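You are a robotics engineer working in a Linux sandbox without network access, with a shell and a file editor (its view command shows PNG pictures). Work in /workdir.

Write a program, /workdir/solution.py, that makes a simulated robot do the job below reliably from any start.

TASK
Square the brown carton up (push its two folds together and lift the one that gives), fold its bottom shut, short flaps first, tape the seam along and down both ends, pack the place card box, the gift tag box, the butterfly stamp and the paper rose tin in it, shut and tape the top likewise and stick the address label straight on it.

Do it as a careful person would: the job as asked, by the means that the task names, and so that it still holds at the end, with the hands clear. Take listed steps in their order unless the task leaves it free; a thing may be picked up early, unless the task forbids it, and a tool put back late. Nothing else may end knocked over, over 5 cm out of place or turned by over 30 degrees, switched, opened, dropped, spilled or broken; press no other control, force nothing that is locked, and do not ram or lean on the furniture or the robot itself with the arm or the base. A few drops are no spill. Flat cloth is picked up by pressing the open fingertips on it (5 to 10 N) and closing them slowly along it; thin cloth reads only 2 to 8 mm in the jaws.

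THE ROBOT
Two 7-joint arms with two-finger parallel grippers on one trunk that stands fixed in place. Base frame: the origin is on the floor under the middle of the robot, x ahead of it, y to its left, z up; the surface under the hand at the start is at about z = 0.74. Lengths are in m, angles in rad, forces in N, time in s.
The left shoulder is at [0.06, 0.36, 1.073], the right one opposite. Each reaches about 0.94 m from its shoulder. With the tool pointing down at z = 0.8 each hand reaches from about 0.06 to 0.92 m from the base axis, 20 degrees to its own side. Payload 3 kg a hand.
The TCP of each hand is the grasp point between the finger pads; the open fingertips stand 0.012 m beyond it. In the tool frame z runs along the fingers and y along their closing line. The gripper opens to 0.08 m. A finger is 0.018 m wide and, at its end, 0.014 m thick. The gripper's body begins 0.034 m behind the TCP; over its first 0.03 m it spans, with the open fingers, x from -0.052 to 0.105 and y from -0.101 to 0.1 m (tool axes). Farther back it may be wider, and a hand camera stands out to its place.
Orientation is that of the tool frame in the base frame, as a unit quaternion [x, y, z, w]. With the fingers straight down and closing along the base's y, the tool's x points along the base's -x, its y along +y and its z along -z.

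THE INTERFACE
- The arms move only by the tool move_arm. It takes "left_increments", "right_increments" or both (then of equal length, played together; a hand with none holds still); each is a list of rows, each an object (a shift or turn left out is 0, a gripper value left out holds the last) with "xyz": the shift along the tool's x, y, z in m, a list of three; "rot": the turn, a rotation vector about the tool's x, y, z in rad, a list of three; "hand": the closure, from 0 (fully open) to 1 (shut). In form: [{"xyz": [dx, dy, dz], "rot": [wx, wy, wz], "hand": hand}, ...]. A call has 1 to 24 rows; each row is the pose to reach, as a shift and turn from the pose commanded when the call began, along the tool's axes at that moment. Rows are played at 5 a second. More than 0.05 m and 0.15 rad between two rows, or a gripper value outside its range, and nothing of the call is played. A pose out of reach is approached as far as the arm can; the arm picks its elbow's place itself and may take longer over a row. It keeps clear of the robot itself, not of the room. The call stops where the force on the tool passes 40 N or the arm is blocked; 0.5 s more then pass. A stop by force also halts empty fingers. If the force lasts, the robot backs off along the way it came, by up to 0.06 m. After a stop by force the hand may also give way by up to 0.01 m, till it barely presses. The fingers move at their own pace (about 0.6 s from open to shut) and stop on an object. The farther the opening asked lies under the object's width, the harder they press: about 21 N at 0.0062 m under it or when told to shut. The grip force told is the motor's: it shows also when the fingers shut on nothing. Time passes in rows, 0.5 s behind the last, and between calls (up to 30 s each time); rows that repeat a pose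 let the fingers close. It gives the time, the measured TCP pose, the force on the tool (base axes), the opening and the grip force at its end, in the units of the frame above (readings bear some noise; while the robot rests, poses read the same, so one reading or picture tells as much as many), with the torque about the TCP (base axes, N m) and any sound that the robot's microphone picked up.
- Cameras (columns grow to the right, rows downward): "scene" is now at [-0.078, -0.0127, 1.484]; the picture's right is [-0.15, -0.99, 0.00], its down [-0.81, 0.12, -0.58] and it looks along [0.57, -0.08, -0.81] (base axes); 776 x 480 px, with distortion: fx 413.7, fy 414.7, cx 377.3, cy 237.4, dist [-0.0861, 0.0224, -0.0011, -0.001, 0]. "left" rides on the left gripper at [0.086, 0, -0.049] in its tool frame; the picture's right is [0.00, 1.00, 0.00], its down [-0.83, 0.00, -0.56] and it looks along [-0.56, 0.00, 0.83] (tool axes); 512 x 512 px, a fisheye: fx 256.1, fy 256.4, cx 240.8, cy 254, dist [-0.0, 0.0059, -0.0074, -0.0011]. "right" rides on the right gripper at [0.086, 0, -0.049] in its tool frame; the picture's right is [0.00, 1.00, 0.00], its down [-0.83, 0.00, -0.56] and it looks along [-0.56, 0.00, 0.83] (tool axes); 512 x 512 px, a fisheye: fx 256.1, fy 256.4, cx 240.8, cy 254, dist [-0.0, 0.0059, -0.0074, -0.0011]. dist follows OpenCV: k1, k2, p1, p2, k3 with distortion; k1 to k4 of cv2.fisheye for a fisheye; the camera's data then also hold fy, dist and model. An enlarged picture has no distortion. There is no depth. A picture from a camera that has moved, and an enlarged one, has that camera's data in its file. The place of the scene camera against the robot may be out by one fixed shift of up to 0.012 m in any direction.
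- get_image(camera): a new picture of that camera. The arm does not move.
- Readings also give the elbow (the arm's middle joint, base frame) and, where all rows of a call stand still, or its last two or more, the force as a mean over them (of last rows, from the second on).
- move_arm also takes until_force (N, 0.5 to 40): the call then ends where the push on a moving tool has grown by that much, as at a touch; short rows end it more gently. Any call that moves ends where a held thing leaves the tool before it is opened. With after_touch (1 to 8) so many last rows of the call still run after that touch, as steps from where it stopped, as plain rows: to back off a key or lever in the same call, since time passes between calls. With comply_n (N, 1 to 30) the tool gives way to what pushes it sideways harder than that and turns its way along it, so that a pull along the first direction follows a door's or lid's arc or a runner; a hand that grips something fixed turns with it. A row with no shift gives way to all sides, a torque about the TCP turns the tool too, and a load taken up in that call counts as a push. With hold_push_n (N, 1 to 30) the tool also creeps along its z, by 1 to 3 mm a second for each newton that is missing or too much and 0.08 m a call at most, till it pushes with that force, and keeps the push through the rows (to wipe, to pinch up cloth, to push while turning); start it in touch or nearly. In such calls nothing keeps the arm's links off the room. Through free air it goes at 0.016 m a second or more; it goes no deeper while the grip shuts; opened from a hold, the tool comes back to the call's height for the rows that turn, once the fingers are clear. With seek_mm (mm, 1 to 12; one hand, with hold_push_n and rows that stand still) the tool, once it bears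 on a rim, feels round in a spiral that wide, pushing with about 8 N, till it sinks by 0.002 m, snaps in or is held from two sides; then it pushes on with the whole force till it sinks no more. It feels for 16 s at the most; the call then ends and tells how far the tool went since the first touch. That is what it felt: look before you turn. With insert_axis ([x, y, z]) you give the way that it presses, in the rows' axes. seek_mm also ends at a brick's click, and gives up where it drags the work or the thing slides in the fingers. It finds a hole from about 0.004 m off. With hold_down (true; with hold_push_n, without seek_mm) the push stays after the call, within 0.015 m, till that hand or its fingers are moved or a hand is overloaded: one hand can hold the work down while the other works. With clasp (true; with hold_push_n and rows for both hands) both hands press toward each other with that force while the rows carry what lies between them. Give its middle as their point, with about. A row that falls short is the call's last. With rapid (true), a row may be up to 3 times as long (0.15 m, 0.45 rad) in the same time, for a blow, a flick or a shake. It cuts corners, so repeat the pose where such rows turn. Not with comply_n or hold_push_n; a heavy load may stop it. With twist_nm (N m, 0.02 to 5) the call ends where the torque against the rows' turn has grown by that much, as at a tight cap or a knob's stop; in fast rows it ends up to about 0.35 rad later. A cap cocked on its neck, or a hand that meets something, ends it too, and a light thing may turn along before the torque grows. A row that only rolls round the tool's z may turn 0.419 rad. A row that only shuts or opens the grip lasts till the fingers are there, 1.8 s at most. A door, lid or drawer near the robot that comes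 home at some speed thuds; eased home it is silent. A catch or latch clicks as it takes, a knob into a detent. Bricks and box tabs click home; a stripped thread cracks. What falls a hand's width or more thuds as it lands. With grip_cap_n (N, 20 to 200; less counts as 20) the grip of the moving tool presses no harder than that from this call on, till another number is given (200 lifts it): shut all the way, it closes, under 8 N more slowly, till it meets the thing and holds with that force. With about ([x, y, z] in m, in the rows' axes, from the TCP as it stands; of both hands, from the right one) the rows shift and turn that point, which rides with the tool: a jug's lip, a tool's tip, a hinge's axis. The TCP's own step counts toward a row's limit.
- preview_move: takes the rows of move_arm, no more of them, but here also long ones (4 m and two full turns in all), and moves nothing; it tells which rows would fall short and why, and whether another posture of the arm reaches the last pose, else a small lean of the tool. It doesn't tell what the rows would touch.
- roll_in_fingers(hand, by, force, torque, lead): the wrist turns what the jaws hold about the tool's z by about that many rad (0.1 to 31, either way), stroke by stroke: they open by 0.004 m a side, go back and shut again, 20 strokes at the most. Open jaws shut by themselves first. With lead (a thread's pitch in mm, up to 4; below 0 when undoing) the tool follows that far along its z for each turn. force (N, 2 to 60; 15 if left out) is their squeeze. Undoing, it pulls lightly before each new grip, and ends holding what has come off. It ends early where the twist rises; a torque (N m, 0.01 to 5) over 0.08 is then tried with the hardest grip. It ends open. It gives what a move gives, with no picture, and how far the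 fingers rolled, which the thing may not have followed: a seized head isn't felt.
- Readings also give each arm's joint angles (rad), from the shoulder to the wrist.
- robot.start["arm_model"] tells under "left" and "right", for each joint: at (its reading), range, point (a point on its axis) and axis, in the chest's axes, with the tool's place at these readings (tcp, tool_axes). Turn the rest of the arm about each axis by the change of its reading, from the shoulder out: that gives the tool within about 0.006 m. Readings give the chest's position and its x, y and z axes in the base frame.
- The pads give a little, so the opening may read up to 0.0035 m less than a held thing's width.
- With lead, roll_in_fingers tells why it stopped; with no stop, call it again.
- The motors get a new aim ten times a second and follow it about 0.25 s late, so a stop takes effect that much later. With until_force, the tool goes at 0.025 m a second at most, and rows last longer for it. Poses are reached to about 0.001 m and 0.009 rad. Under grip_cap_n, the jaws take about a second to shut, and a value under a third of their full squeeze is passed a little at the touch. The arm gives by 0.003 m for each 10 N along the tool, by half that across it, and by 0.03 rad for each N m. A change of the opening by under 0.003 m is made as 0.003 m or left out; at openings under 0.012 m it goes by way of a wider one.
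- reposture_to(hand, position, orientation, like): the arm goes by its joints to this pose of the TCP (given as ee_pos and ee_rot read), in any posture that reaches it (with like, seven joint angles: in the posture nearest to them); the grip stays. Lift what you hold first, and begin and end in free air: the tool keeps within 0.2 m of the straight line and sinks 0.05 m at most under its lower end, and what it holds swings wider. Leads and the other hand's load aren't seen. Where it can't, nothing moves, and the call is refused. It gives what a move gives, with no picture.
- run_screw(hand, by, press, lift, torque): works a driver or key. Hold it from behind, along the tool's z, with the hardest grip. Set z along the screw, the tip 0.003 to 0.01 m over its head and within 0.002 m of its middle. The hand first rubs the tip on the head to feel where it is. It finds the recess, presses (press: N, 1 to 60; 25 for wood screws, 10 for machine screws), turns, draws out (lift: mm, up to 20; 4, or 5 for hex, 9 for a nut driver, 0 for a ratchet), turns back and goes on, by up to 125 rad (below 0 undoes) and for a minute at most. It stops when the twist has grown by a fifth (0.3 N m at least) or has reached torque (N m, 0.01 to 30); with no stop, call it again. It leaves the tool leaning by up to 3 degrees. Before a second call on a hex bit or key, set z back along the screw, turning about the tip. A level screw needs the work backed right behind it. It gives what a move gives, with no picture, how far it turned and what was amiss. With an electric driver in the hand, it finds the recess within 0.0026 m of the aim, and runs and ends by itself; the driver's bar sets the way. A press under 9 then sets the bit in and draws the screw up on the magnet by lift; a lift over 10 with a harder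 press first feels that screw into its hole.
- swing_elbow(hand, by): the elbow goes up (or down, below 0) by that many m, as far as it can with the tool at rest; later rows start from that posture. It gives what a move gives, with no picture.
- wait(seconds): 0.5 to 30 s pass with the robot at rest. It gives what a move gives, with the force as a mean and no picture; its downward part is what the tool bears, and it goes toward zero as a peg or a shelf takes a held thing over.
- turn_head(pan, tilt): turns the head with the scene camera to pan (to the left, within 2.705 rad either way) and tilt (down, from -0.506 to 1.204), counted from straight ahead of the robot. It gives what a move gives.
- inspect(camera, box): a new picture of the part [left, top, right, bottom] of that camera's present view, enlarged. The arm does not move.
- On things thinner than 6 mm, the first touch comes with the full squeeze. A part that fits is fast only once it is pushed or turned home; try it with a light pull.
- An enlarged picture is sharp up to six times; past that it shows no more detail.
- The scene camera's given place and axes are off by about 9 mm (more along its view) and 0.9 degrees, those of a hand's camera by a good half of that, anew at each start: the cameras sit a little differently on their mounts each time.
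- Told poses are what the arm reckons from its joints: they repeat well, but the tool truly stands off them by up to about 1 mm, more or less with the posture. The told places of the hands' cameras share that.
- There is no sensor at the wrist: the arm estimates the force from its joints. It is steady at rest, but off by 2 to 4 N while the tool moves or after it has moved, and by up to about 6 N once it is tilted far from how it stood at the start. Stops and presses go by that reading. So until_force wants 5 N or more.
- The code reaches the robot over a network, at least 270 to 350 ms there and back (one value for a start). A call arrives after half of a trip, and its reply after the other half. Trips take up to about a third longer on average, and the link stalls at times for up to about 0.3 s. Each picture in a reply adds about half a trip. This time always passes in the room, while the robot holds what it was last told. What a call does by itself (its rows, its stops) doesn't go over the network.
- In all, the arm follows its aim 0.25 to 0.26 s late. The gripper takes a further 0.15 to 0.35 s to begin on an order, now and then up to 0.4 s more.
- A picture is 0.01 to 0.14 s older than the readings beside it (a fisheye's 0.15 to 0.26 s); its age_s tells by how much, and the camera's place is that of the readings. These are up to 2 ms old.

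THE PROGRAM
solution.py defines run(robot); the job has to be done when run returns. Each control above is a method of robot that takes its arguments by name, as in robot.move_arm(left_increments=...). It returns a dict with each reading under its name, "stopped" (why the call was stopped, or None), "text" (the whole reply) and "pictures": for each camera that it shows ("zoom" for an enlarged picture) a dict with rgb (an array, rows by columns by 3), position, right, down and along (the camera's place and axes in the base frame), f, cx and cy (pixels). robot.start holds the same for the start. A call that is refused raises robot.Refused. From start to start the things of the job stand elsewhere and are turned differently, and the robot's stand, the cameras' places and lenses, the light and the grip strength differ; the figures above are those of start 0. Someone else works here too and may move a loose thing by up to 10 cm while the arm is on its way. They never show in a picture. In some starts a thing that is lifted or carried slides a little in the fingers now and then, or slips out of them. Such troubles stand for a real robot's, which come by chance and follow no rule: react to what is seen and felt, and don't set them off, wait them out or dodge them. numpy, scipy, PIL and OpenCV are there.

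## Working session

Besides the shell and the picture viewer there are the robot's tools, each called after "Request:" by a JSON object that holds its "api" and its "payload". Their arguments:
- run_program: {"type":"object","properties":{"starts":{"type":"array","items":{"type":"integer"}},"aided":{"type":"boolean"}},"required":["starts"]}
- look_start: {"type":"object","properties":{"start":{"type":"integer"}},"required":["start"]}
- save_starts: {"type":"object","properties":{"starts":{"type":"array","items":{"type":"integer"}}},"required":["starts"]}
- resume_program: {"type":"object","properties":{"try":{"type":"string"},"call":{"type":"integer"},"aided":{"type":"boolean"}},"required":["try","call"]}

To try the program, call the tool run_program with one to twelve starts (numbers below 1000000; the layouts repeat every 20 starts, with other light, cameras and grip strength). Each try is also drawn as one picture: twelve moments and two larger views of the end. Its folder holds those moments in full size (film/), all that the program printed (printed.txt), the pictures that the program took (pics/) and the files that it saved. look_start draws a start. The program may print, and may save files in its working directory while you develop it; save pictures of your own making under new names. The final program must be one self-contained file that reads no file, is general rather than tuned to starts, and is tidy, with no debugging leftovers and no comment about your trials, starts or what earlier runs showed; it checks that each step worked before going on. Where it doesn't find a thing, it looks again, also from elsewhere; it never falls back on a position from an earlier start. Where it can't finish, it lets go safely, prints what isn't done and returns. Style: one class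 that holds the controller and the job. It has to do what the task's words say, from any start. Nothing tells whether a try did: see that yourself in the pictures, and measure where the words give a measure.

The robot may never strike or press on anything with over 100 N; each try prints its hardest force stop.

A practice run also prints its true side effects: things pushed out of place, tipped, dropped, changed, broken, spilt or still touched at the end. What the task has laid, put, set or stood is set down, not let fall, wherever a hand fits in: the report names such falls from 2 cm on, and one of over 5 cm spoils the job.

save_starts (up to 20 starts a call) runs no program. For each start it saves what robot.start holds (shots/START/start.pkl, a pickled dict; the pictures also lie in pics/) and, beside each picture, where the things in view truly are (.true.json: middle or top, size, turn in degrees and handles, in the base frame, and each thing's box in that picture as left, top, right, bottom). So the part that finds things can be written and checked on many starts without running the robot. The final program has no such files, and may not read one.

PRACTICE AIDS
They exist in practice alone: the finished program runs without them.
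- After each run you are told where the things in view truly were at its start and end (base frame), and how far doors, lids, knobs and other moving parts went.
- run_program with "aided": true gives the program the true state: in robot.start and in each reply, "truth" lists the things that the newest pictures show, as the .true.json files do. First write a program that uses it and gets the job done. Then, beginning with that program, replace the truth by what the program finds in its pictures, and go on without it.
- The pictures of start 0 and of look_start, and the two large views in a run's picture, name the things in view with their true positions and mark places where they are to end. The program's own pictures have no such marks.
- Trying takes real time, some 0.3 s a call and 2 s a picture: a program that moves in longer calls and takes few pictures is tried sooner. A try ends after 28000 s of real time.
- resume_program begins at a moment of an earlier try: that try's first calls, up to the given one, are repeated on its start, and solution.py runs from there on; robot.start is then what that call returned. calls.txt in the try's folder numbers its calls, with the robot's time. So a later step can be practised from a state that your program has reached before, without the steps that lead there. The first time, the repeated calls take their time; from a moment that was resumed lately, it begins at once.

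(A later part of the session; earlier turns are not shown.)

View /workdir/sheet0.png

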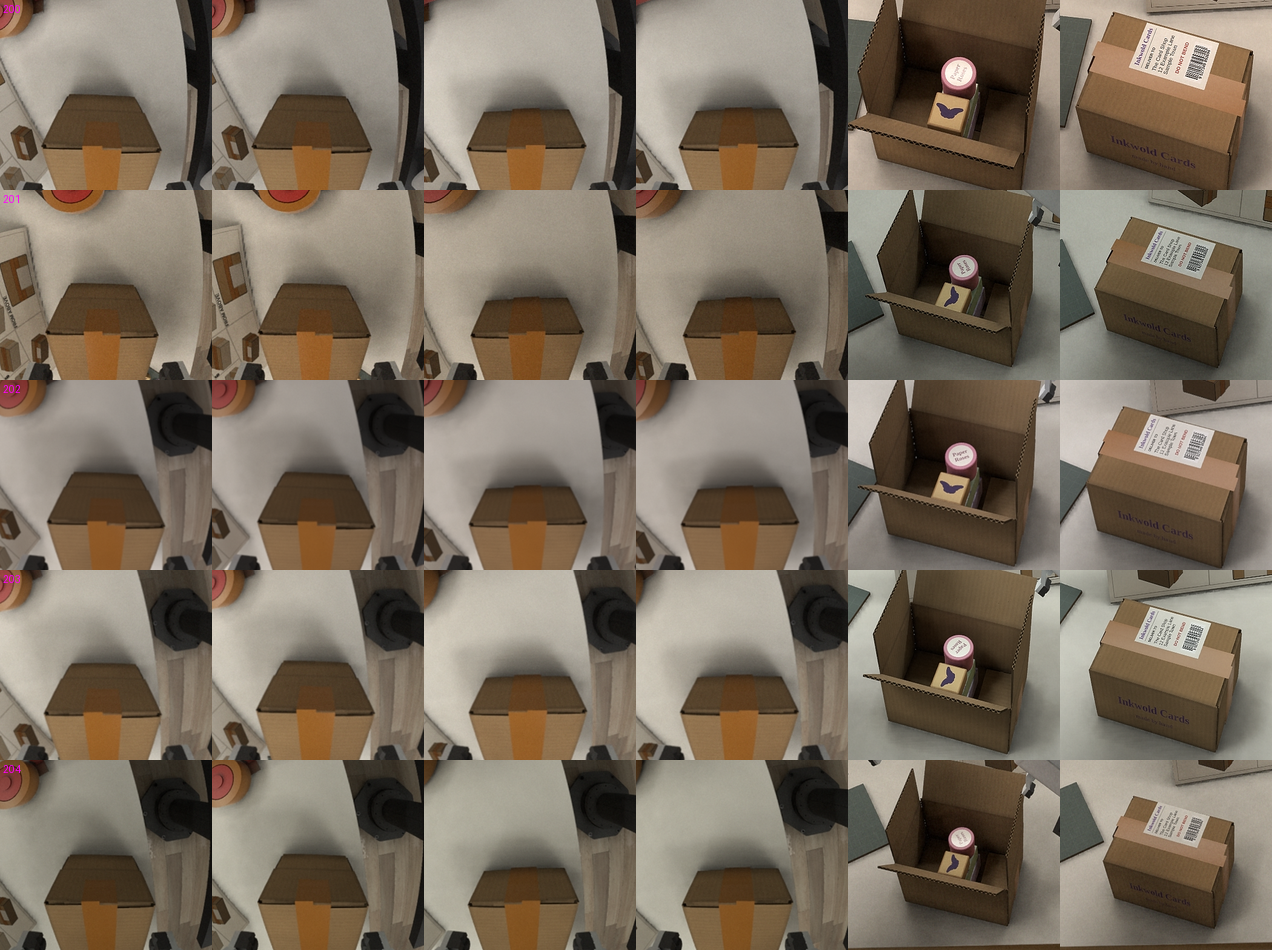

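View /workdir/sheet1.png

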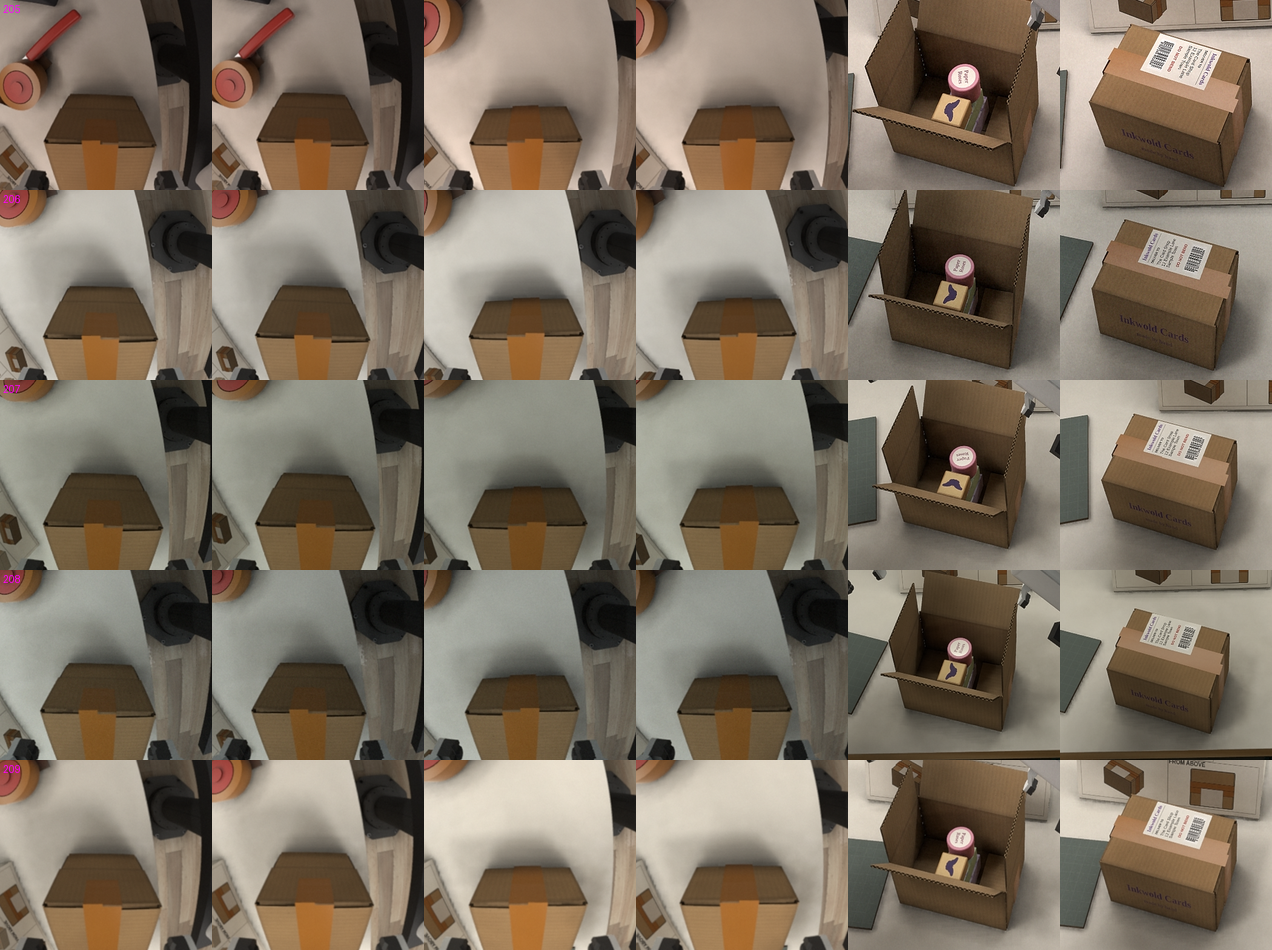

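Request:
{"api": "run_program", "payload": {"starts": [210,211,212,213,214,215,216,217,218,219]}}

```text
start 210: the program ran to its end; ended at 1241 s after 541 calls; force stops 0; side effects: none; picture: runs/098_start210/film.png
truly, at the start (base frame, m): brown carton middle [0.439, 0.207, 0.742], turned -79.0 degrees; place card box middle [0.639, 0.53, 0.762], turned -140.0 degrees; brown carton inside top [0.395, 0.198, 0.818], turned -79.0 degrees; gift tag box middle [0.569, 0.467, 0.76], turned -140.0 degrees; butterfly stamp middle [0.554, 0.631, 0.759], turned -135.0 degrees; paper rose tin middle [0.482, 0.57, 0.762], turned -140.0 degrees; address label middle [0.406, -0.306, 0.815], turned -82.0 degrees; brown carton back wall middle [0.468, 0.06, 0.751], turned to 178.0 degrees (shut 90.0, open 0.0); brown carton back top flap middle [0.555, 0.077, 0.751], turned to -0.0 degrees (shut 90.0, open 0.0); brown carton back bottom flap middle [0.381, 0.042, 0.751], turned to 0.0 degrees (shut 90.0, open 0.0); red parcel tape gun middle [0.414, -0.124, 0.769], turned -12.0 degrees; carton leaflet middle [0.705, 0.156, 0.873], turned -89.0 degrees; brown carton front top flap middle [0.526, 0.224, 0.742], turned to 0.0 degrees (shut 90.0, open 0.0); brown carton left wall middle [0.432, 0.241, 0.748], turned to 2.0 degrees (shut 90.0, open 0.0); brown carton front bottom flap middle [0.352, 0.189, 0.742], turned to 0.0 degrees (shut 90.0, open 0.0); brown carton left top flap middle [0.515, 0.258, 0.748], turned to 0.0 degrees (shut 90.0, open 0.0)
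truly, at the end (base frame, m): brown carton middle [0.501, 0.209, 0.792], turned -109.0 degrees; address label middle [0.463, 0.217, 0.845], turned 163.0 degrees; brown carton left top flap middle [0.452, 0.3, 0.839], turned to 90.0 degrees (shut 90.0, open 0.0); brown carton left wall middle [0.463, 0.336, 0.792], turned to 87.5 degrees (shut 90.0, open 0.0); brown carton front top flap middle [0.465, 0.221, 0.843], turned to 90.3 degrees (shut 90.0, open 0.0); brown carton back top flap middle [0.39, 0.24, 0.843], turned to 90.1 degrees (shut 90.0, open 0.0); label feeder middle [0.432, -0.302, 0.777], turned -82.0 degrees; carton leaflet middle [0.705, 0.156, 0.873], turned -89.0 degrees; order board middle [0.563, 0.547, 0.743], turned -140.0 degrees; tea towel middle [0.695, -0.586, 0.756], its own corners [[0.67, -0.513, 0.741], [0.567, -0.609, 0.741], [0.812, -0.639, 0.744], [0.743, -0.471, 0.742]], 28% lying open; brown carton right top flap middle [0.403, 0.161, 0.839], turned to 90.3 degrees (shut 90.0, open 0.0); brown carton back wall middle [0.354, 0.252, 0.792], turned to 92.5 degrees (shut 90.0, open 0.0); red parcel tape gun middle [0.414, -0.127, 0.769], turned -12.0 degrees; brown carton right wall middle [0.392, 0.124, 0.792], turned to 87.5 degrees (shut 90.0, open 0.0)
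truly, parts that move: brown carton back wall turns from 90 (shut) to 0 (open) degrees: 178 at the start, 46.2 to 178 on the way, 92.5 at the end; brown carton back top flap turns from 90 (shut) to 0 (open) degrees: -0 at the start, -87.6 to 90.3 on the way, 90.1 at the end; brown carton back bottom flap turns from 90 (shut) to 0 (open) degrees: 0 at the start, 0 to 90.3 on the way, 90 at the end; brown carton front top flap turns from 90 (shut) to 0 (open) degrees: 0 at the start, -87.1 to 90.3 on the way, 90.3 at the end; brown carton left wall turns from 90 (shut) to 0 (open) degrees: 2 at the start, 2 to 133.8 on the way, 87.5 at the end; brown carton front bottom flap turns from 90 (shut) to 0 (open) degrees: 0 at the start, 0 to 90.3 on the way, 90 at the end; brown carton left top flap turns from 90 (shut) to 0 (open) degrees: 0 at the start, 0 to 164.3 on the way, 90 at the end; brown carton right bottom flap turns from 90 (shut) to 0 (open) degrees: -0 at the start, -0 to 169.1 on the way, 89.7 at the end
The job is done.

start 211: the program ran to its end; ended at 1236 s after 555 calls; force stops 0; side effects: none; picture: runs/098_start211/film.png
truly, at the start (base frame, m): brown carton middle [0.634, 0.079, 0.742], turned -90.0 degrees; place card box middle [0.631, 0.295, 0.762], turned 123.0 degrees; brown carton inside top [0.589, 0.079, 0.818], turned -90.0 degrees; gift tag box middle [0.578, 0.372, 0.76], turned 123.0 degrees; butterfly stamp middle [0.742, 0.366, 0.759], turned 128.0 degrees; paper rose tin middle [0.691, 0.445, 0.762], turned 123.0 degrees; address label middle [0.632, -0.492, 0.815], turned -112.0 degrees; brown carton back wall middle [0.632, -0.071, 0.751], turned to 178.0 degrees (shut 90.0, open 0.0); brown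 carton back bottom flap middle [0.544, -0.07, 0.751], turned to 0.0 degrees (shut 90.0, open 0.0); brown carton back top flap middle [0.721, -0.072, 0.751], turned to 0.0 degrees (shut 90.0, open 0.0); order board middle [0.658, 0.368, 0.743], turned 123.0 degrees; red parcel tape gun middle [0.626, -0.315, 0.769], turned -7.0 degrees; brown carton left bottom flap middle [0.549, 0.115, 0.748], turned to 0.0 degrees (shut 90.0, open 0.0); brown carton left wall middle [0.634, 0.114, 0.748], turned to 2.0 degrees (shut 90.0, open 0.0); brown carton front bottom flap middle [0.545, 0.079, 0.742], turned to 0.0 degrees (shut 90.0, open 0.0); brown carton front top flap middle [0.722, 0.078, 0.742], turned to 0.0 degrees (shut 90.0, open 0.0)
truly, at the end (base frame, m): brown carton middle [0.648, 0.039, 0.792], turned -109.0 degrees; paper rose tin middle [0.558, 0.065, 0.82], turned -63.0 degrees; address label middle [0.609, 0.05, 0.845], turned -19.0 degrees; label feeder middle [0.656, -0.502, 0.777], turned -112.0 degrees; red parcel tape gun middle [0.634, -0.317, 0.769], turned -8.0 degrees; order board middle [0.658, 0.368, 0.743], turned 123.0 degrees; brown carton left top flap middle [0.6, 0.13, 0.839], turned to 90.0 degrees (shut 90.0, open 0.0); brown carton left wall middle [0.611, 0.167, 0.792], turned to 87.4 degrees (shut 90.0, open 0.0); brown carton back top flap middle [0.537, 0.07, 0.843], turned to 90.1 degrees (shut 90.0, open 0.0); brown carton front top flap middle [0.612, 0.051, 0.843], turned to 90.3 degrees (shut 90.0, open 0.0); brown carton back wall middle [0.501, 0.083, 0.793], turned to 92.6 degrees (shut 90.0, open 0.0)
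truly, parts that move: brown carton back wall turns from 90 (shut) to 0 (open) degrees: 178 at the start, 45.4 to 178 on the way, 92.6 at the end; brown carton back bottom flap turns from 90 (shut) to 0 (open) degrees: 0 at the start, 0 to 90.3 on the way, 89.9 at the end; brown carton back top flap turns from 90 (shut) to 0 (open) degrees: 0 at the start, -86.9 to 90.3 on the way, 90.1 at the end; brown carton left bottom flap turns from 90 (shut) to 0 (open) degrees: 0 at the start, 0 to 170.9 on the way, 89.7 at the end; brown carton left wall turns from 90 (shut) to 0 (open) degrees: 2 at the start, 2 to 134.6 on the way, 87.4 at the end; brown carton front bottom flap turns from 90 (shut) to 0 (open) degrees: 0 at the start, 0 to 90.3 on the way, 90 at the end; brown carton front top flap turns from 90 (shut) to 0 (open) degrees: 0 at the start, -87.2 to 90.3 on the way, 90.3 at the end; brown carton right bottom flap turns from 90 (shut) to 0 (open) degrees: -0 at the start, -0 to 165 on the way, 89.7 at the end
Trouble: the gift tag box slipped out of the left hand.
The job is done.

start 212: the program ran to its end; ended at 695 s after 320 calls; force stops 2, the hardest at 40 N; side effects: none; picture: runs/098_start212/film.png
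truly, at the start (base frame, m): brown carton middle [0.487, 0.25, 0.742], turned -83.0 degrees; place card box middle [0.551, 0.504, 0.762], turned 99.0 degrees; brown carton inside top [0.443, 0.245, 0.818], turned -83.0 degrees; gift tag box middle [0.534, 0.597, 0.76], turned 99.0 degrees; butterfly stamp middle [0.681, 0.524, 0.759], turned 104.0 degrees; paper rose tin middle [0.667, 0.617, 0.762], turned 99.0 degrees; address label middle [0.476, -0.317, 0.815], turned -105.0 degrees; carton leaflet middle [0.776, 0.078, 0.873], turned -95.0 degrees; brown carton back top flap middle [0.593, 0.111, 0.751], turned to 0.0 degrees (shut 90.0, open 0.0); order board middle [0.605, 0.56, 0.743], turned 99.0 degrees; brown carton back wall middle [0.505, 0.101, 0.751], turned to 178.0 degrees (shut 90.0, open 0.0); brown carton left wall middle [0.483, 0.285, 0.748], turned to 2.0 degrees (shut 90.0, open 0.0); brown carton left bottom flap middle [0.399, 0.275, 0.748], turned to 0.0 degrees (shut 90.0, open 0.0); red parcel tape gun middle [0.477, -0.132, 0.769], turned 10.0 degrees; brown carton left top flap middle [0.568, 0.295, 0.748], turned to 0.0 degrees (shut 90.0, open 0.0); brown carton back bottom flap middle [0.416, 0.091, 0.751], turned to 0.0 degrees (shut 90.0, open 0.0)
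truly, at the end (base frame, m): brown carton middle [0.446, 0.182, 0.792], turned 75.0 degrees; place card box middle [0.49, 0.362, 0.756], turned -79.0 degrees; brown carton inside top [0.52, 0.163, 0.748], turned 75.0 degrees; gift tag box middle [0.534, 0.597, 0.76], turned 99.0 degrees; butterfly stamp middle [0.681, 0.524, 0.759], turned 104.0 degrees; paper rose tin middle [0.667, 0.617, 0.762], turned 99.0 degrees; address label middle [0.476, -0.317, 0.815], turned -105.0 degrees; brown carton right top flap middle [0.549, 0.274, 0.877], turned to -0.1 degrees (shut 90.0, open 0.0); brown carton right wall middle [0.55, 0.274, 0.792], turned to 87.5 degrees (shut 90.0, open 0.0); label feeder middle [0.502, -0.323, 0.777], turned -105.0 degrees; brown carton back top flap middle [0.622, 0.142, 0.87], turned to -45.4 degrees (shut 90.0, open 0.0); brown carton front top flap middle [0.42, 0.189, 0.87], turned to -45.3 degrees (shut 90.0, open 0.0); order board middle [0.605, 0.56, 0.743], turned 99.0 degrees; brown carton right bottom flap middle [0.541, 0.237, 0.746], turned to 89.9 degrees (shut 90.0, open 0.0); brown carton back wall middle [0.596, 0.149, 0.792], turned to 92.5 degrees (shut 90.0, open 0.0); tea towel middle [0.745, -0.586, 0.756], its own corners [[0.72, -0.513, 0.741], [0.617, -0.609, 0.741], [0.862, -0.639, 0.744], [0.793, -0.471, 0.742]], 28% lying open
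truly, parts that move: brown carton back top flap turns from 90 (shut) to 0 (open) degrees: 0 at the start, -86.5 to 1.6 on the way, -45.4 at the end; brown carton back wall turns from 90 (shut) to 0 (open) degrees: 178 at the start, 45.2 to 178 on the way, 92.5 at the end; brown carton left wall turns from 90 (shut) to 0 (open) degrees: 2 at the start, 2 to 134.8 on the way, 87.5 at the end; brown carton left bottom flap turns from 90 (shut) to 0 (open) degrees: 0 at the start, 0 to 169.3 on the way, 89.9 at the end; brown carton left top flap turns from 90 (shut) to 0 (open) degrees: 0 at the start, 0 to 2.2 on the way, 1.2 at the end; brown carton back bottom flap turns from 90 (shut) to 0 (open) degrees: 0 at the start, 0 to 90.3 on the way, 90.1 at the end; brown carton front top flap turns from 90 (shut) to 0 (open) degrees: 0 at the start, -86.9 to 1.5 on the way, -45.3 at the end; brown carton front bottom flap turns from 90 (shut) to 0 (open) degrees: 0 at the start, 0 to 90.3 on the way, 90.2 at the end
Trouble: the gun slipped out of the right hand.
Trouble: the place card box slipped out of the left hand.
Trouble: stopped in row 11 (left hand): the force on the tool passed its limit at 40 N (the readings are from after the stop); the commanded pose is now the measured one.
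Trouble: stopped in row 7 (left hand): the force on the tool passed its limit at 40 N (the readings are from after the stop); the commanded pose is now the measured one.
Not done: pack the place card box, pack the gift tag box, pack the butterfly stamp, pack the paper rose tin, fold the top shut, tape the top, stick the label on.

start 213: the program ran to its end; ended at 1269 s after 564 calls; force stops 0; side effects: none; picture: runs/098_start213/film.png
truly, at the start (base frame, m): brown carton middle [0.416, 0.106, 0.742], turned -80.0 degrees; place card box middle [0.405, 0.375, 0.762], turned 122.0 degrees; brown carton inside top [0.372, 0.098, 0.818], turned -80.0 degrees; gift tag box middle [0.353, 0.454, 0.76], turned 122.0 degrees; butterfly stamp middle [0.517, 0.445, 0.759], turned 127.0 degrees; paper rose tin middle [0.468, 0.525, 0.762], turned 122.0 degrees; address label middle [0.459, -0.399, 0.815], turned -115.0 degrees; order board middle [0.433, 0.448, 0.743], turned 122.0 degrees; brown carton back top flap middle [0.531, -0.025, 0.751], turned to 0.0 degrees (shut 90.0, open 0.0); brown carton back wall middle [0.443, -0.041, 0.751], turned to 178.0 degrees (shut 90.0, open 0.0); brown carton front top flap middle [0.503, 0.122, 0.742], turned to 0.0 degrees (shut 90.0, open 0.0); brown carton left top flap middle [0.493, 0.156, 0.748], turned to 0.0 degrees (shut 90.0, open 0.0); brown carton back bottom flap middle [0.356, -0.057, 0.751], turned to 0.0 degrees (shut 90.0, open 0.0); brown carton left wall middle [0.41, 0.141, 0.748], turned to 2.0 degrees (shut 90.0, open 0.0); carton leaflet middle [0.748, 0.004, 0.873], turned -98.0 degrees; brown carton front bottom flap middle [0.329, 0.09, 0.742], turned to 0.0 degrees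 (shut 90.0, open 0.0)
truly, at the end (base frame, m): brown carton middle [0.557, 0.1, 0.792], turned -109.0 degrees; address label middle [0.514, 0.105, 0.845], turned 162.0 degrees; label feeder middle [0.483, -0.411, 0.777], turned -114.0 degrees; brown carton left top flap middle [0.508, 0.191, 0.839], turned to 90.0 degrees (shut 90.0, open 0.0); brown carton left wall middle [0.519, 0.228, 0.792], turned to 87.5 degrees (shut 90.0, open 0.0); order board middle [0.433, 0.448, 0.743], turned 122.0 degrees; brown carton front top flap middle [0.521, 0.112, 0.843], turned to 90.3 degrees (shut 90.0, open 0.0); red parcel tape gun middle [0.442, -0.221, 0.769], turned -11.0 degrees; brown carton back top flap middle [0.445, 0.131, 0.843], turned to 90.1 degrees (shut 90.0, open 0.0); brown carton back wall middle [0.409, 0.143, 0.792], turned to 92.5 degrees (shut 90.0, open 0.0); tea towel middle [0.695, -0.685, 0.756], its own corners [[0.67, -0.613, 0.741], [0.567, -0.709, 0.741], [0.812, -0.739, 0.744], [0.743, -0.57, 0.742]], 28% lying open; brown carton right top flap middle [0.458, 0.052, 0.839], turned to 90.9 degrees (shut 90.0, open 0.0)
truly, parts that move: brown carton back top flap turns from 90 (shut) to 0 (open) degrees: 0 at the start, -88 to 90.3 on the way, 90.1 at the end; brown carton back wall turns from 90 (shut) to 0 (open) degrees: 178 at the start, 45.8 to 178 on the way, 92.5 at the end; brown carton front top flap turns from 90 (shut) to 0 (open) degrees: 0 at the start, -87.9 to 90.3 on the way, 90.3 at the end; brown carton left top flap turns from 90 (shut) to 0 (open) degrees: 0 at the start, 0 to 167.7 on the way, 90 at the end; brown carton back bottom flap turns from 90 (shut) to 0 (open) degrees: 0 at the start, 0 to 90.3 on the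 way, 90 at the end; brown carton left wall turns from 90 (shut) to 0 (open) degrees: 2 at the start, 2 to 134.2 on the way, 87.5 at the end; brown carton front bottom flap turns from 90 (shut) to 0 (open) degrees: 0 at the start, 0 to 90.3 on the way, 90 at the end; brown carton right bottom flap turns from 90 (shut) to 0 (open) degrees: -0 at the start, -0 to 165.6 on the way, 89.7 at the end
The job is done.

start 214: the program ran to its end; ended at 1216 s after 557 calls; force stops 0; side effects: none; picture: runs/098_start214/film.png
truly, at the start (base frame, m): brown carton middle [0.415, 0.064, 0.742], turned -66.0 degrees; place card box middle [0.416, 0.33, 0.762], turned 81.0 degrees; brown carton inside top [0.374, 0.046, 0.818], turned -66.0 degrees; gift tag box middle [0.427, 0.423, 0.76], turned 81.0 degrees; butterfly stamp middle [0.546, 0.309, 0.759], turned 86.0 degrees; paper rose tin middle [0.561, 0.402, 0.762], turned 81.0 degrees; address label middle [0.499, -0.448, 0.815], turned -82.0 degrees; brown carton back top flap middle [0.556, -0.038, 0.751], turned to 0.0 degrees (shut 90.0, open 0.0); brown carton back wall middle [0.475, -0.074, 0.751], turned to 178.0 degrees (shut 90.0, open 0.0); order board middle [0.484, 0.366, 0.743], turned 81.0 degrees; carton leaflet middle [0.768, 0.046, 0.873], turned -98.0 degrees; brown carton front top flap middle [0.496, 0.099, 0.742], turned to 0.0 degrees (shut 90.0, open 0.0); brown carton back bottom flap middle [0.393, -0.109, 0.751], turned to 0.0 degrees (shut 90.0, open 0.0); brown carton left top flap middle [0.479, 0.13, 0.748], turned to 0.0 degrees (shut 90.0, open 0.0); brown carton left wall middle [0.401, 0.096, 0.748], turned to 2.0 degrees (shut 90.0, open 0.0); brown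 carton front bottom flap middle [0.333, 0.028, 0.742], turned to 0.0 degrees (shut 90.0, open 0.0)
truly, at the end (base frame, m): brown carton middle [0.583, 0.045, 0.792], turned -107.0 degrees; paper rose tin middle [0.493, 0.066, 0.82], turned -101.0 degrees; address label middle [0.545, 0.057, 0.845], turned -18.0 degrees; label feeder middle [0.524, -0.444, 0.777], turned -82.0 degrees; red parcel tape gun middle [0.488, -0.263, 0.769], turned 7.0 degrees; order board middle [0.484, 0.366, 0.743], turned 81.0 degrees; brown carton left top flap middle [0.532, 0.136, 0.839], turned to 90.0 degrees (shut 90.0, open 0.0); brown carton left wall middle [0.542, 0.173, 0.792], turned to 88.2 degrees (shut 90.0, open 0.0); brown carton front top flap middle [0.547, 0.056, 0.843], turned to 90.3 degrees (shut 90.0, open 0.0); brown carton back top flap middle [0.472, 0.074, 0.843], turned to 90.2 degrees (shut 90.0, open 0.0)
truly, parts that move: brown carton back top flap turns from 90 (shut) to 0 (open) degrees: 0 at the start, -86.1 to 90.4 on the way, 90.2 at the end; brown carton back wall turns from 90 (shut) to 0 (open) degrees: 178 at the start, 45.9 to 178 on the way, 91.8 at the end; brown carton front top flap turns from 90 (shut) to 0 (open) degrees: 0 at the start, -86.8 to 90.3 on the way, 90.3 at the end; brown carton back bottom flap turns from 90 (shut) to 0 (open) degrees: 0 at the start, 0 to 90.3 on the way, 89.9 at the end; brown carton left top flap turns from 90 (shut) to 0 (open) degrees: 0 at the start, 0 to 168.5 on the way, 90 at the end; brown carton left wall turns from 90 (shut) to 0 (open) degrees: 2 at the start, 2 to 134.1 on the way, 88.2 at the end; brown carton front bottom flap turns from 90 (shut) to 0 (open) degrees: 0 at the start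, 0 to 90.3 on the way, 89.9 at the end; brown carton right bottom flap turns from 90 (shut) to 0 (open) degrees: -0 at the start, -0 to 162.7 on the way, 89.7 at the end
The job is done.

start 215: the program ran to its end; ended at 1184 s after 551 calls; force stops 0; side effects: none; picture: runs/098_start215/film.png
truly, at the start (base frame, m): brown carton middle [0.49, 0.011, 0.742], turned -77.0 degrees; place card box middle [0.546, 0.297, 0.762], turned 93.0 degrees; brown carton inside top [0.447, 0.001, 0.818], turned -77.0 degrees; gift tag box middle [0.537, 0.391, 0.76], turned 93.0 degrees; butterfly stamp middle [0.678, 0.305, 0.759], turned 98.0 degrees; paper rose tin middle [0.672, 0.399, 0.762], turned 93.0 degrees; address label middle [0.537, -0.517, 0.815], turned -81.0 degrees; carton leaflet middle [0.759, -0.045, 0.873], turned -87.0 degrees; brown carton back top flap middle [0.611, -0.114, 0.751], turned to -0.0 degrees (shut 90.0, open 0.0); brown carton back wall middle [0.525, -0.135, 0.751], turned to 178.0 degrees (shut 90.0, open 0.0); brown carton front top flap middle [0.577, 0.032, 0.742], turned to 0.0 degrees (shut 90.0, open 0.0); brown carton left top flap middle [0.565, 0.065, 0.748], turned to 0.0 degrees (shut 90.0, open 0.0); red parcel tape gun middle [0.56, -0.345, 0.769], turned -3.0 degrees; brown carton back bottom flap middle [0.438, -0.155, 0.751], turned to 0.0 degrees (shut 90.0, open 0.0); brown carton left wall middle [0.482, 0.046, 0.748], turned to 2.0 degrees (shut 90.0, open 0.0); brown carton front bottom flap middle [0.404, -0.009, 0.742], turned to 0.0 degrees (shut 90.0, open 0.0)
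truly, at the end (base frame, m): brown carton middle [0.56, 0.04, 0.792], turned -107.0 degrees; paper rose tin middle [0.471, 0.063, 0.819], turned -88.0 degrees; address label middle [0.518, 0.051, 0.845], turned -17.0 degrees; red parcel tape gun middle [0.563, -0.327, 0.769], turned -2.0 degrees; label feeder middle [0.563, -0.513, 0.777], turned -81.0 degrees; order board middle [0.605, 0.348, 0.743], turned 93.0 degrees; brown carton left top flap middle [0.509, 0.13, 0.839], turned to 90.0 degrees (shut 90.0, open 0.0); brown carton left wall middle [0.519, 0.167, 0.792], turned to 87.9 degrees (shut 90.0, open 0.0); brown carton front top flap middle [0.524, 0.052, 0.843], turned to 90.3 degrees (shut 90.0, open 0.0); brown carton back top flap middle [0.448, 0.069, 0.843], turned to 90.1 degrees (shut 90.0, open 0.0)
truly, parts that move: brown carton back top flap turns from 90 (shut) to 0 (open) degrees: -0 at the start, -87.1 to 90.4 on the way, 90.1 at the end; brown carton back wall turns from 90 (shut) to 0 (open) degrees: 178 at the start, 46 to 178 on the way, 92.1 at the end; brown carton front top flap turns from 90 (shut) to 0 (open) degrees: 0 at the start, -86.7 to 90.3 on the way, 90.3 at the end; brown carton left top flap turns from 90 (shut) to 0 (open) degrees: 0 at the start, 0 to 162.7 on the way, 90 at the end; brown carton back bottom flap turns from 90 (shut) to 0 (open) degrees: 0 at the start, 0 to 90.3 on the way, 90 at the end; brown carton left wall turns from 90 (shut) to 0 (open) degrees: 2 at the start, 2 to 134 on the way, 87.9 at the end; brown carton front bottom flap turns from 90 (shut) to 0 (open) degrees: 0 at the start, 0 to 90.3 on the way, 90 at the end; brown carton right wall turns from 90 (shut) to 0 (open) degrees: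 2 at the start, 2 to 90.2 on the way, 87.9 at the end
The job is done.

start 216: the program ran to its end; ended at 1172 s after 541 calls; force stops 1, the hardest at 40 N; side effects: none; picture: runs/098_start216/film.png
truly, at the start (base frame, m): brown carton middle [0.51, 0.17, 0.742], turned -90.0 degrees; place card box middle [0.686, 0.567, 0.762], turned -45.0 degrees; brown carton inside top [0.465, 0.17, 0.818], turned -90.0 degrees; gift tag box middle [0.755, 0.503, 0.76], turned -45.0 degrees; butterfly stamp middle [0.593, 0.473, 0.759], turned -40.0 degrees; paper rose tin middle [0.66, 0.407, 0.762], turned -45.0 degrees; address label middle [0.544, -0.335, 0.815], turned -90.0 degrees; brown carton back wall middle [0.51, 0.02, 0.751], turned to 178.0 degrees (shut 90.0, open 0.0); brown carton back bottom flap middle [0.421, 0.02, 0.751], turned to 0.0 degrees (shut 90.0, open 0.0); brown carton back top flap middle [0.599, 0.02, 0.751], turned to 0.0 degrees (shut 90.0, open 0.0); brown carton front bottom flap middle [0.421, 0.17, 0.742], turned to 0.0 degrees (shut 90.0, open 0.0); brown carton left wall middle [0.51, 0.205, 0.748], turned to 2.0 degrees (shut 90.0, open 0.0); brown carton left bottom flap middle [0.425, 0.205, 0.748], turned to 0.0 degrees (shut 90.0, open 0.0); brown carton front top flap middle [0.599, 0.17, 0.742], turned to 0.0 degrees (shut 90.0, open 0.0); brown carton left top flap middle [0.595, 0.205, 0.748], turned to 0.0 degrees (shut 90.0, open 0.0); red parcel tape gun middle [0.53, -0.19, 0.769], turned 0.0 degrees
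truly, at the end (base frame, m): brown carton middle [0.443, 0.251, 0.792], turned 74.0 degrees; address label middle [0.544, -0.335, 0.815], turned -90.0 degrees; brown carton right top flap middle [0.539, 0.303, 0.839], turned to 90.4 degrees (shut 90.0, open 0.0); brown carton back top flap middle [0.555, 0.225, 0.843], turned to 90.2 degrees (shut 90.0, open 0.0); brown carton right wall middle [0.549, 0.34, 0.792], turned to 87.5 degrees (shut 90.0, open 0.0); label feeder middle [0.57, -0.335, 0.777], turned -90.0 degrees; brown carton front top flap middle [0.479, 0.24, 0.843], turned to 90.3 degrees (shut 90.0, open 0.0); brown carton back wall middle [0.592, 0.214, 0.792], turned to 92.5 degrees (shut 90.0, open 0.0); brown carton left top flap middle [0.495, 0.162, 0.839], turned to 91.0 degrees (shut 90.0, open 0.0); order board middle [0.676, 0.49, 0.743], turned -45.0 degrees; brown carton front bottom flap middle [0.479, 0.24, 0.742], turned to 90.0 degrees (shut 90.0, open 0.0); brown carton left wall middle [0.486, 0.125, 0.792], turned to 87.5 degrees (shut 90.0, open 0.0); tea towel middle [0.795, -0.636, 0.756], its own corners [[0.77, -0.563, 0.741], [0.667, -0.659, 0.741], [0.912, -0.689, 0.744], [0.843, -0.521, 0.742]], 28% lying open
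truly, parts that move: brown carton back wall turns from 90 (shut) to 0 (open) degrees: 178 at the start, 45.6 to 178 on the way, 92.5 at the end; brown carton back bottom flap turns from 90 (shut) to 0 (open) degrees: 0 at the start, 0 to 90.3 on the way, 90 at the end; brown carton back top flap turns from 90 (shut) to 0 (open) degrees: 0 at the start, -87.5 to 90.3 on the way, 90.2 at the end; brown carton front bottom flap turns from 90 (shut) to 0 (open) degrees: 0 at the start, 0 to 90.3 on the way, 90 at the end; brown carton left wall turns from 90 (shut) to 0 (open) degrees: 2 at the start, 2 to 134.4 on the way, 87.5 at the end; brown carton left bottom flap turns from 90 (shut) to 0 (open) degrees: 0 at the start, 0 to 168 on the way, 89.7 at the end; brown carton front top flap turns from 90 (shut) to 0 (open) degrees: 0 at the start, -86 to 90.4 on the way, 90.3 at the end; brown carton left top flap turns from 90 (shut) to 0 (open) degrees: 0 at the start, 0 to 170.9 on the way, 91 at the end
Trouble: the place card box slipped out of the left hand.
Trouble: the gun slipped out of the right hand.
Trouble: stopped in row 2 (right hand): the force on the tool passed its limit at 40 N (the readings are from after the stop); the commanded pose is now the measured one.
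Trouble: the fallen gun could not be gripped.
Not done: tape the top, stick the label on.

start 217: the program ran to its end; ended at 1346 s after 588 calls; force stops 0; side effects: none; picture: runs/098_start217/film.png
truly, at the start (base frame, m): brown carton middle [0.529, 0.083, 0.742], turned -105.0 degrees; place card box middle [0.623, 0.389, 0.762], turned -81.0 degrees; brown carton inside top [0.486, 0.095, 0.818], turned -105.0 degrees; gift tag box middle [0.641, 0.297, 0.76], turned -81.0 degrees; butterfly stamp middle [0.493, 0.368, 0.759], turned -76.0 degrees; paper rose tin middle [0.508, 0.275, 0.762], turned -81.0 degrees; address label middle [0.572, -0.517, 0.815], turned -75.0 degrees; brown carton back top flap middle [0.576, -0.085, 0.751], turned to 0.0 degrees (shut 90.0, open 0.0); brown carton back wall middle [0.49, -0.062, 0.751], turned to 178.0 degrees (shut 90.0, open 0.0); brown carton front top flap middle [0.614, 0.06, 0.742], turned to 0.0 degrees (shut 90.0, open 0.0); brown carton back bottom flap middle [0.404, -0.039, 0.751], turned to 0.0 degrees (shut 90.0, open 0.0); order board middle [0.57, 0.333, 0.743], turned -81.0 degrees; brown carton left top flap middle [0.62, 0.095, 0.748], turned to 0.0 degrees (shut 90.0, open 0.0); brown carton left wall middle [0.538, 0.117, 0.748], turned to 2.0 degrees (shut 90.0, open 0.0); carton leaflet middle [0.818, -0.02, 0.873], turned -91.0 degrees; brown carton front bottom flap middle [0.443, 0.106, 0.742], turned to 0.0 degrees (shut 90.0, open 0.0)
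truly, at the end (base frame, m): brown carton middle [0.587, 0.04, 0.792], turned -107.0 degrees; paper rose tin middle [0.498, 0.063, 0.819], turned 172.0 degrees; address label middle [0.549, 0.048, 0.845], turned -17.0 degrees; label feeder middle [0.597, -0.511, 0.777], turned -75.0 degrees; red parcel tape gun middle [0.528, -0.301, 0.769], turned -2.0 degrees; order board middle [0.57, 0.333, 0.743], turned -81.0 degrees; brown carton left top flap middle [0.536, 0.13, 0.838], turned to 91.2 degrees (shut 90.0, open 0.0); brown carton left wall middle [0.546, 0.167, 0.792], turned to 87.5 degrees (shut 90.0, open 0.0); brown carton front top flap middle [0.55, 0.052, 0.843], turned to 90.3 degrees (shut 90.0, open 0.0); brown carton back top flap middle [0.475, 0.069, 0.843], turned to 90.1 degrees (shut 90.0, open 0.0)
truly, parts that move: brown carton back top flap turns from 90 (shut) to 0 (open) degrees: 0 at the start, -85.1 to 90.4 on the way, 90.1 at the end; brown carton back wall turns from 90 (shut) to 0 (open) degrees: 178 at the start, 45.6 to 178 on the way, 92.5 at the end; brown carton front top flap turns from 90 (shut) to 0 (open) degrees: 0 at the start, -86.8 to 90.4 on the way, 90.3 at the end; brown carton back bottom flap turns from 90 (shut) to 0 (open) degrees: 0 at the start, -1.2 to 90.3 on the way, 90 at the end; brown carton left top flap turns from 90 (shut) to 0 (open) degrees: 0 at the start, 0 to 169.8 on the way, 91.2 at the end; brown carton left wall turns from 90 (shut) to 0 (open) degrees: 2 at the start, 2 to 134.4 on the way, 87.5 at the end; brown carton front bottom flap turns from 90 (shut) to 0 (open) degrees: 0 at the start, -1.4 to 90.3 on the way, 90 at the end; brown carton left bottom flap turns from 90 (shut) to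 0 (open) degrees: 0 at the start, 0 to 167.5 on the way, 89.7 at the end
Trouble: the gun slipped out of the right hand.
Trouble: the gun slipped out of the right hand.
The job is done.

start 218: the program ran to its end; ended at 816 s after 400 calls; force stops 0; side effects: none; picture: runs/098_start218/film.png
truly, at the start (base frame, m): brown carton middle [0.452, 0.01, 0.742], turned -79.0 degrees; place card box middle [0.463, 0.24, 0.762], turned 148.0 degrees; brown carton inside top [0.408, 0.001, 0.818], turned -79.0 degrees; gift tag box middle [0.382, 0.287, 0.76], turned 148.0 degrees; butterfly stamp middle [0.533, 0.352, 0.759], turned 153.0 degrees; paper rose tin middle [0.453, 0.402, 0.762], turned 148.0 degrees; address label middle [0.501, -0.527, 0.815], turned -70.0 degrees; order board middle [0.456, 0.317, 0.743], turned 148.0 degrees; carton leaflet middle [0.767, 0.033, 0.873], turned -94.0 degrees; brown carton back top flap middle [0.567, -0.121, 0.751], turned to 0.0 degrees (shut 90.0, open 0.0); brown carton left wall middle [0.445, 0.044, 0.748], turned to 2.0 degrees (shut 90.0, open 0.0); brown carton left top flap middle [0.528, 0.06, 0.748], turned to 0.0 degrees (shut 90.0, open 0.0); brown carton left bottom flap middle [0.362, 0.028, 0.748], turned to 0.0 degrees (shut 90.0, open 0.0); brown carton back wall middle [0.48, -0.138, 0.751], turned to 178.0 degrees (shut 90.0, open 0.0); brown carton front top flap middle [0.539, 0.026, 0.742], turned to 0.0 degrees (shut 90.0, open 0.0); red parcel tape gun middle [0.487, -0.323, 0.769], turned 6.0 degrees
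truly, at the end (base frame, m): brown carton middle [0.35, 0.025, 0.792], turned 75.0 degrees; place card box middle [0.439, 0.26, 0.762], turned 143.0 degrees; brown carton inside top [0.424, 0.005, 0.748], turned 75.0 degrees; gift tag box middle [0.378, 0.283, 0.76], turned 146.0 degrees; butterfly stamp middle [0.533, 0.352, 0.759], turned 153.0 degrees; paper rose tin middle [0.453, 0.401, 0.762], turned 148.0 degrees; address label middle [0.501, -0.527, 0.815], turned -70.0 degrees; red parcel tape gun middle [0.616, -0.31, 0.769], turned 5.0 degrees; label feeder middle [0.526, -0.518, 0.777], turned -70.0 degrees; order board middle [0.456, 0.317, 0.743], turned 148.0 degrees; brown carton right top flap middle [0.453, 0.116, 0.877], turned to 1.4 degrees (shut 90.0, open 0.0); brown carton left top flap middle [0.397, -0.099, 0.877], turned to 1.4 degrees (shut 90.0, open 0.0); brown carton right wall middle [0.454, 0.116, 0.792], turned to 87.5 degrees (shut 90.0, open 0.0); brown carton back top flap middle [0.526, -0.015, 0.87], turned to -44.1 degrees (shut 90.0, open 0.0)
truly, parts that move: brown carton back top flap turns from 90 (shut) to 0 (open) degrees: 0 at the start, -88.5 to 0.8 on the way, -44.1 at the end; brown carton left wall turns from 90 (shut) to 0 (open) degrees: 2 at the start, 2 to 134.6 on the way, 87.5 at the end; brown carton left top flap turns from 90 (shut) to 0 (open) degrees: 0 at the start, 0 to 3.1 on the way, 1.4 at the end; brown carton left bottom flap turns from 90 (shut) to 0 (open) degrees: 0 at the start, 0 to 170.5 on the way, 89.9 at the end; brown carton back wall turns from 90 (shut) to 0 (open) degrees: 178 at the start, 45.4 to 178 on the way, 92.5 at the end; brown carton front top flap turns from 90 (shut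) to 0 (open) degrees: 0 at the start, -87.7 to 1.3 on the way, -43.6 at the end; brown carton back bottom flap turns from 90 (shut) to 0 (open) degrees: 0 at the start, 0 to 90.3 on the way, 90.1 at the end; brown carton right top flap turns from 90 (shut) to 0 (open) degrees: -0 at the start, -0 to 4.5 on the way, 1.4 at the end
Trouble: the place card box could not be gripped.
Trouble: the place card box could not be gripped.
Trouble: the place card box could not be gripped.
Not done: pack the place card box, pack the gift tag box, pack the butterfly stamp, pack the paper rose tin, fold the top shut, tape the top, stick the label on.

start 219: the program ran to its end; ended at 1303 s after 640 calls; force stops 0; side effects: oc label is still touched; picture: runs/098_start219/film.png
truly, at the start (base frame, m): brown carton middle [0.356, 0.149, 0.742], turned -85.0 degrees; place card box middle [0.442, 0.388, 0.762], turned 100.0 degrees; brown carton inside top [0.312, 0.146, 0.818], turned -85.0 degrees; gift tag box middle [0.423, 0.48, 0.76], turned 100.0 degrees; butterfly stamp middle [0.572, 0.41, 0.759], turned 105.0 degrees; paper rose tin middle [0.556, 0.502, 0.762], turned 100.0 degrees; address label middle [0.468, -0.418, 0.815], turned -94.0 degrees; carton leaflet middle [0.722, 0.074, 0.873], turned -83.0 degrees; brown carton back top flap middle [0.457, 0.008, 0.751], turned to 0.0 degrees (shut 90.0, open 0.0); order board middle [0.495, 0.444, 0.743], turned 100.0 degrees; brown carton back wall middle [0.369, 0.0, 0.751], turned to 178.0 degrees (shut 90.0, open 0.0); brown carton front top flap middle [0.445, 0.157, 0.742], turned to 0.0 degrees (shut 90.0, open 0.0); brown carton left top flap middle [0.438, 0.192, 0.748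], turned to 0.0 degrees (shut 90.0, open 0.0); brown carton left wall middle [0.353, 0.184, 0.748], turned to 2.0 degrees (shut 90.0, open 0.0); red parcel tape gun middle [0.402, -0.231, 0.769], turned 0.0 degrees; brown carton back bottom flap middle [0.28, -0.008, 0.751], turned to 0.0 degrees (shut 90.0, open 0.0)
truly, at the end (base frame, m): brown carton middle [0.502, 0.12, 0.792], turned -108.0 degrees; paper rose tin middle [0.413, 0.142, 0.819], turned -83.0 degrees; address label middle [0.508, -0.415, 0.844], turned -93.0 degrees; label feeder middle [0.494, -0.42, 0.777], turned -94.0 degrees; red parcel tape gun middle [0.401, -0.229, 0.769], turned 1.0 degrees; brown carton left top flap middle [0.453, 0.21, 0.839], turned to 90.4 degrees (shut 90.0, open 0.0); order board middle [0.495, 0.444, 0.743], turned 100.0 degrees; tea towel middle [0.695, -0.686, 0.756], its own corners [[0.67, -0.613, 0.741], [0.567, -0.709, 0.741], [0.812, -0.739, 0.744], [0.743, -0.571, 0.742]], 28% lying open; brown carton front top flap middle [0.466, 0.132, 0.843], turned to 90.3 degrees (shut 90.0, open 0.0); brown carton back top flap middle [0.391, 0.15, 0.843], turned to 90.3 degrees (shut 90.0, open 0.0); carton leaflet middle [0.722, 0.074, 0.873], turned -83.0 degrees; brown carton back wall middle [0.354, 0.161, 0.792], turned to 92.5 degrees (shut 90.0, open 0.0)
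truly, parts that move: brown carton back top flap turns from 90 (shut) to 0 (open) degrees: 0 at the start, -86.6 to 90.3 on the way, 90.3 at the end; brown carton back wall turns from 90 (shut) to 0 (open) degrees: 178 at the start, 46.5 to 178 on the way, 92.5 at the end; brown carton front top flap turns from 90 (shut) to 0 (open) degrees: 0 at the start, -86.3 to 90.3 on the way, 90.3 at the end; brown carton left top flap turns from 90 (shut) to 0 (open) degrees: 0 at the start, 0 to 168.3 on the way, 90.4 at the end; brown carton left wall turns from 90 (shut) to 0 (open) degrees: 2 at the start, 2 to 133.5 on the way, 87.5 at the end; brown carton back bottom flap turns from 90 (shut) to 0 (open) degrees: 0 at the start, 0 to 90.3 on the way, 90 at the end; brown carton right wall turns from 90 (shut) to 0 (open) degrees: 2 at the start, 2 to 133.5 on the way, 87.5 at the end; brown carton right top flap turns from 90 (shut) to 0 (open) degrees: -0 at the start, -0 to 170.9 on the way, 91.4 at the end
Trouble: the right hand fell short of its pose.
Trouble: the right hand fell short of its pose.
Trouble: the right hand fell short of its pose.
Trouble: the right hand fell short of its pose.
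Trouble: the right hand fell short of its pose.
Trouble: the right hand fell short of its pose.
Not done: stick the label on.
```

```bash
cd /workdir && cat tools/ksim.py
```

```text
"""offline kinematic run: ksim.py [layout ...] [-v] [-s first last]"""
import sys,traceback; sys.path.insert(0,'/workdir/tools')
exec(open('/workdir/tools/off.py').read())
ST=pickle.load(open('/workdir/shots/0/start.pkl','rb'))
class K(CartonPacker):
    def where(s): return [f.name for f in traceback.extract_stack() if f.name not in ('hover','approach','prepare','grasp','grasp_gun','where','move','play','shift','rise','roll','fold','grip','repose','press')][-1]
    def roll_over(s,hold,goal,shapes):
        if '-p' in sys.argv: print('    goal',goal[[0,1,3]],'gun',s.places['gun'][[0,1,3]])
        super().roll_over(hold,goal,shapes)
    def pose(s,h): return s.aim[h]
    def force(s,h): return np.zeros(3)
    def gap(s,h): return s.width
    def grasp(s,name,step,width,*a,**k): s.width=width; return super().grasp(name,step,width,*a,**k)
    def look(s,*a,**k): return None
    def see(s,name,*a,**k): return not (name=='label' and s.held)
    def find(s,name): return s.places[name]
    def squeeze(s,p): s.sq=6-getattr(s,'sq',6); return s.sq if s.where()!='open_folds' or traceback.extract_stack()[-2].line.startswith('free') else 6
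    def press(s,h,d,f,most): s.shift([h],0.012*d); return 0.012
    def taped(s,top):
        s.hover(s.places['carton'], {'right': (np.array([0, -0.15, top]), frame(-Z, -Y))}, 0.1, 0.08); s.tp=not getattr(s,'tp',True); return s.tp
    def leave(s,place,shapes,doubt=0.014): s.sq=6; super().leave(place,shapes,doubt)
    def move(s,*steps,pace=0.045,roughly=False,**k):
        for h in SIDE:
            if not any(h in st for st in steps): continue
            q=np.array([s.state[h+'_joint angles']]); worst=9; low,high=np.transpose(s.arms[h]['range'])
            for row in rows_through({h:s.aim[h]},[st for st in steps if h in st]):
                for _ in range(3): q,l=s.toward(h,q,row[h])
                m=min(np.minimum(q-low,high-q).min(),l[0,16],l[0,17])
                if m<worst: worst,wq,wk=m,q[0],np.r_[l[0,:14],9,9,l[0,16:18]].argmin()
            s.aim[h]=row[h]; s.state[h+'_joint angles']=q[0]; w=s.where()
            if worst<0.03 and not roughly and (w,h) not in s.said: s.said.add((w,h)); print('   !',w,h[0],'%.2f'%worst,'k%d'%wk,wq.round(1))
        return True
    def repose(s,h,pose,like):
        q=np.array([like],float)
        for _ in range(12): q,l=s.toward(h,q,pose)
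        s.jump=np.abs(q[0]-s.state[h+'_joint angles']).max(); s.n+=1
        s.aim[h]=pose; s.state[h+'_joint angles']=q[0]; return True
    def strain(s,*a): r=super().strain(*a); s.ls.append(r.min(initial=9)); return r
    def prepare(s,h,pose,steps,**k):
        s.ls=[]; s.jump=0; super().prepare(h,pose,steps,**k); a=s.ls[0]; best=min(s.ls); q=np.array([s.state[h+'_joint angles']])
        b=s.strain(h,q,s.aim[h],[{h:pose},*steps])[0] if s.jump else a
        if b>1.3 or '-v' in sys.argv and s.jump: print('   ',s.where(),h[0],'%.2f -> %.2f (%.2f)'%(a,b,best),q[0].round(1))
def start(k):
    d=[d for d in sorted(glob.glob('/workdir/runs/0[789]*_start*')+glob.glob('/workdir/runs/1*_start*')) if int(d.split('start')[-1])%20==k and glob.glob(d+'/state_1.pkl')][-1]
    s=K.__new__(K); s.lowering=None; s.stray=None; s.jams=[]; s.outsets={}; s.__dict__.update(pickle.load(open(d+'/state_1.pkl','rb'))[0]); s.arms=ST['arm_model']; s.gun_home=s.gun_left=s.places['gun']; s.state={'chest position':ST['chest position']}; s.said=set(); s.wall=-np.array([92,82,87,92,87,77,92,87,87,87,72,92,72,82,87,92,77,92,92,82])[k]/100; s.n=0
    s.aim={h:(np.array([0.6,0.4*SIDE[h],1.08]),DOWN) for h in SIDE}
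    for h in SIDE: s.state[h+'_joint angles']=np.array(AT_REST)
    return s
if __name__=='__main__':
    for k in [int(a) for a in sys.argv[1:] if a.isdigit()] or range(20):
        s=start(k); t=time.time(); print('layout',k)
        for what,*acts in s.steps()[1:]:
            for a in acts:
                try: a()
                except RuntimeError as e: print('   ERR',what,e)
        if '-v' in sys.argv: print('   %.0f s'%(time.time()-t),s.n,'reposes')
```

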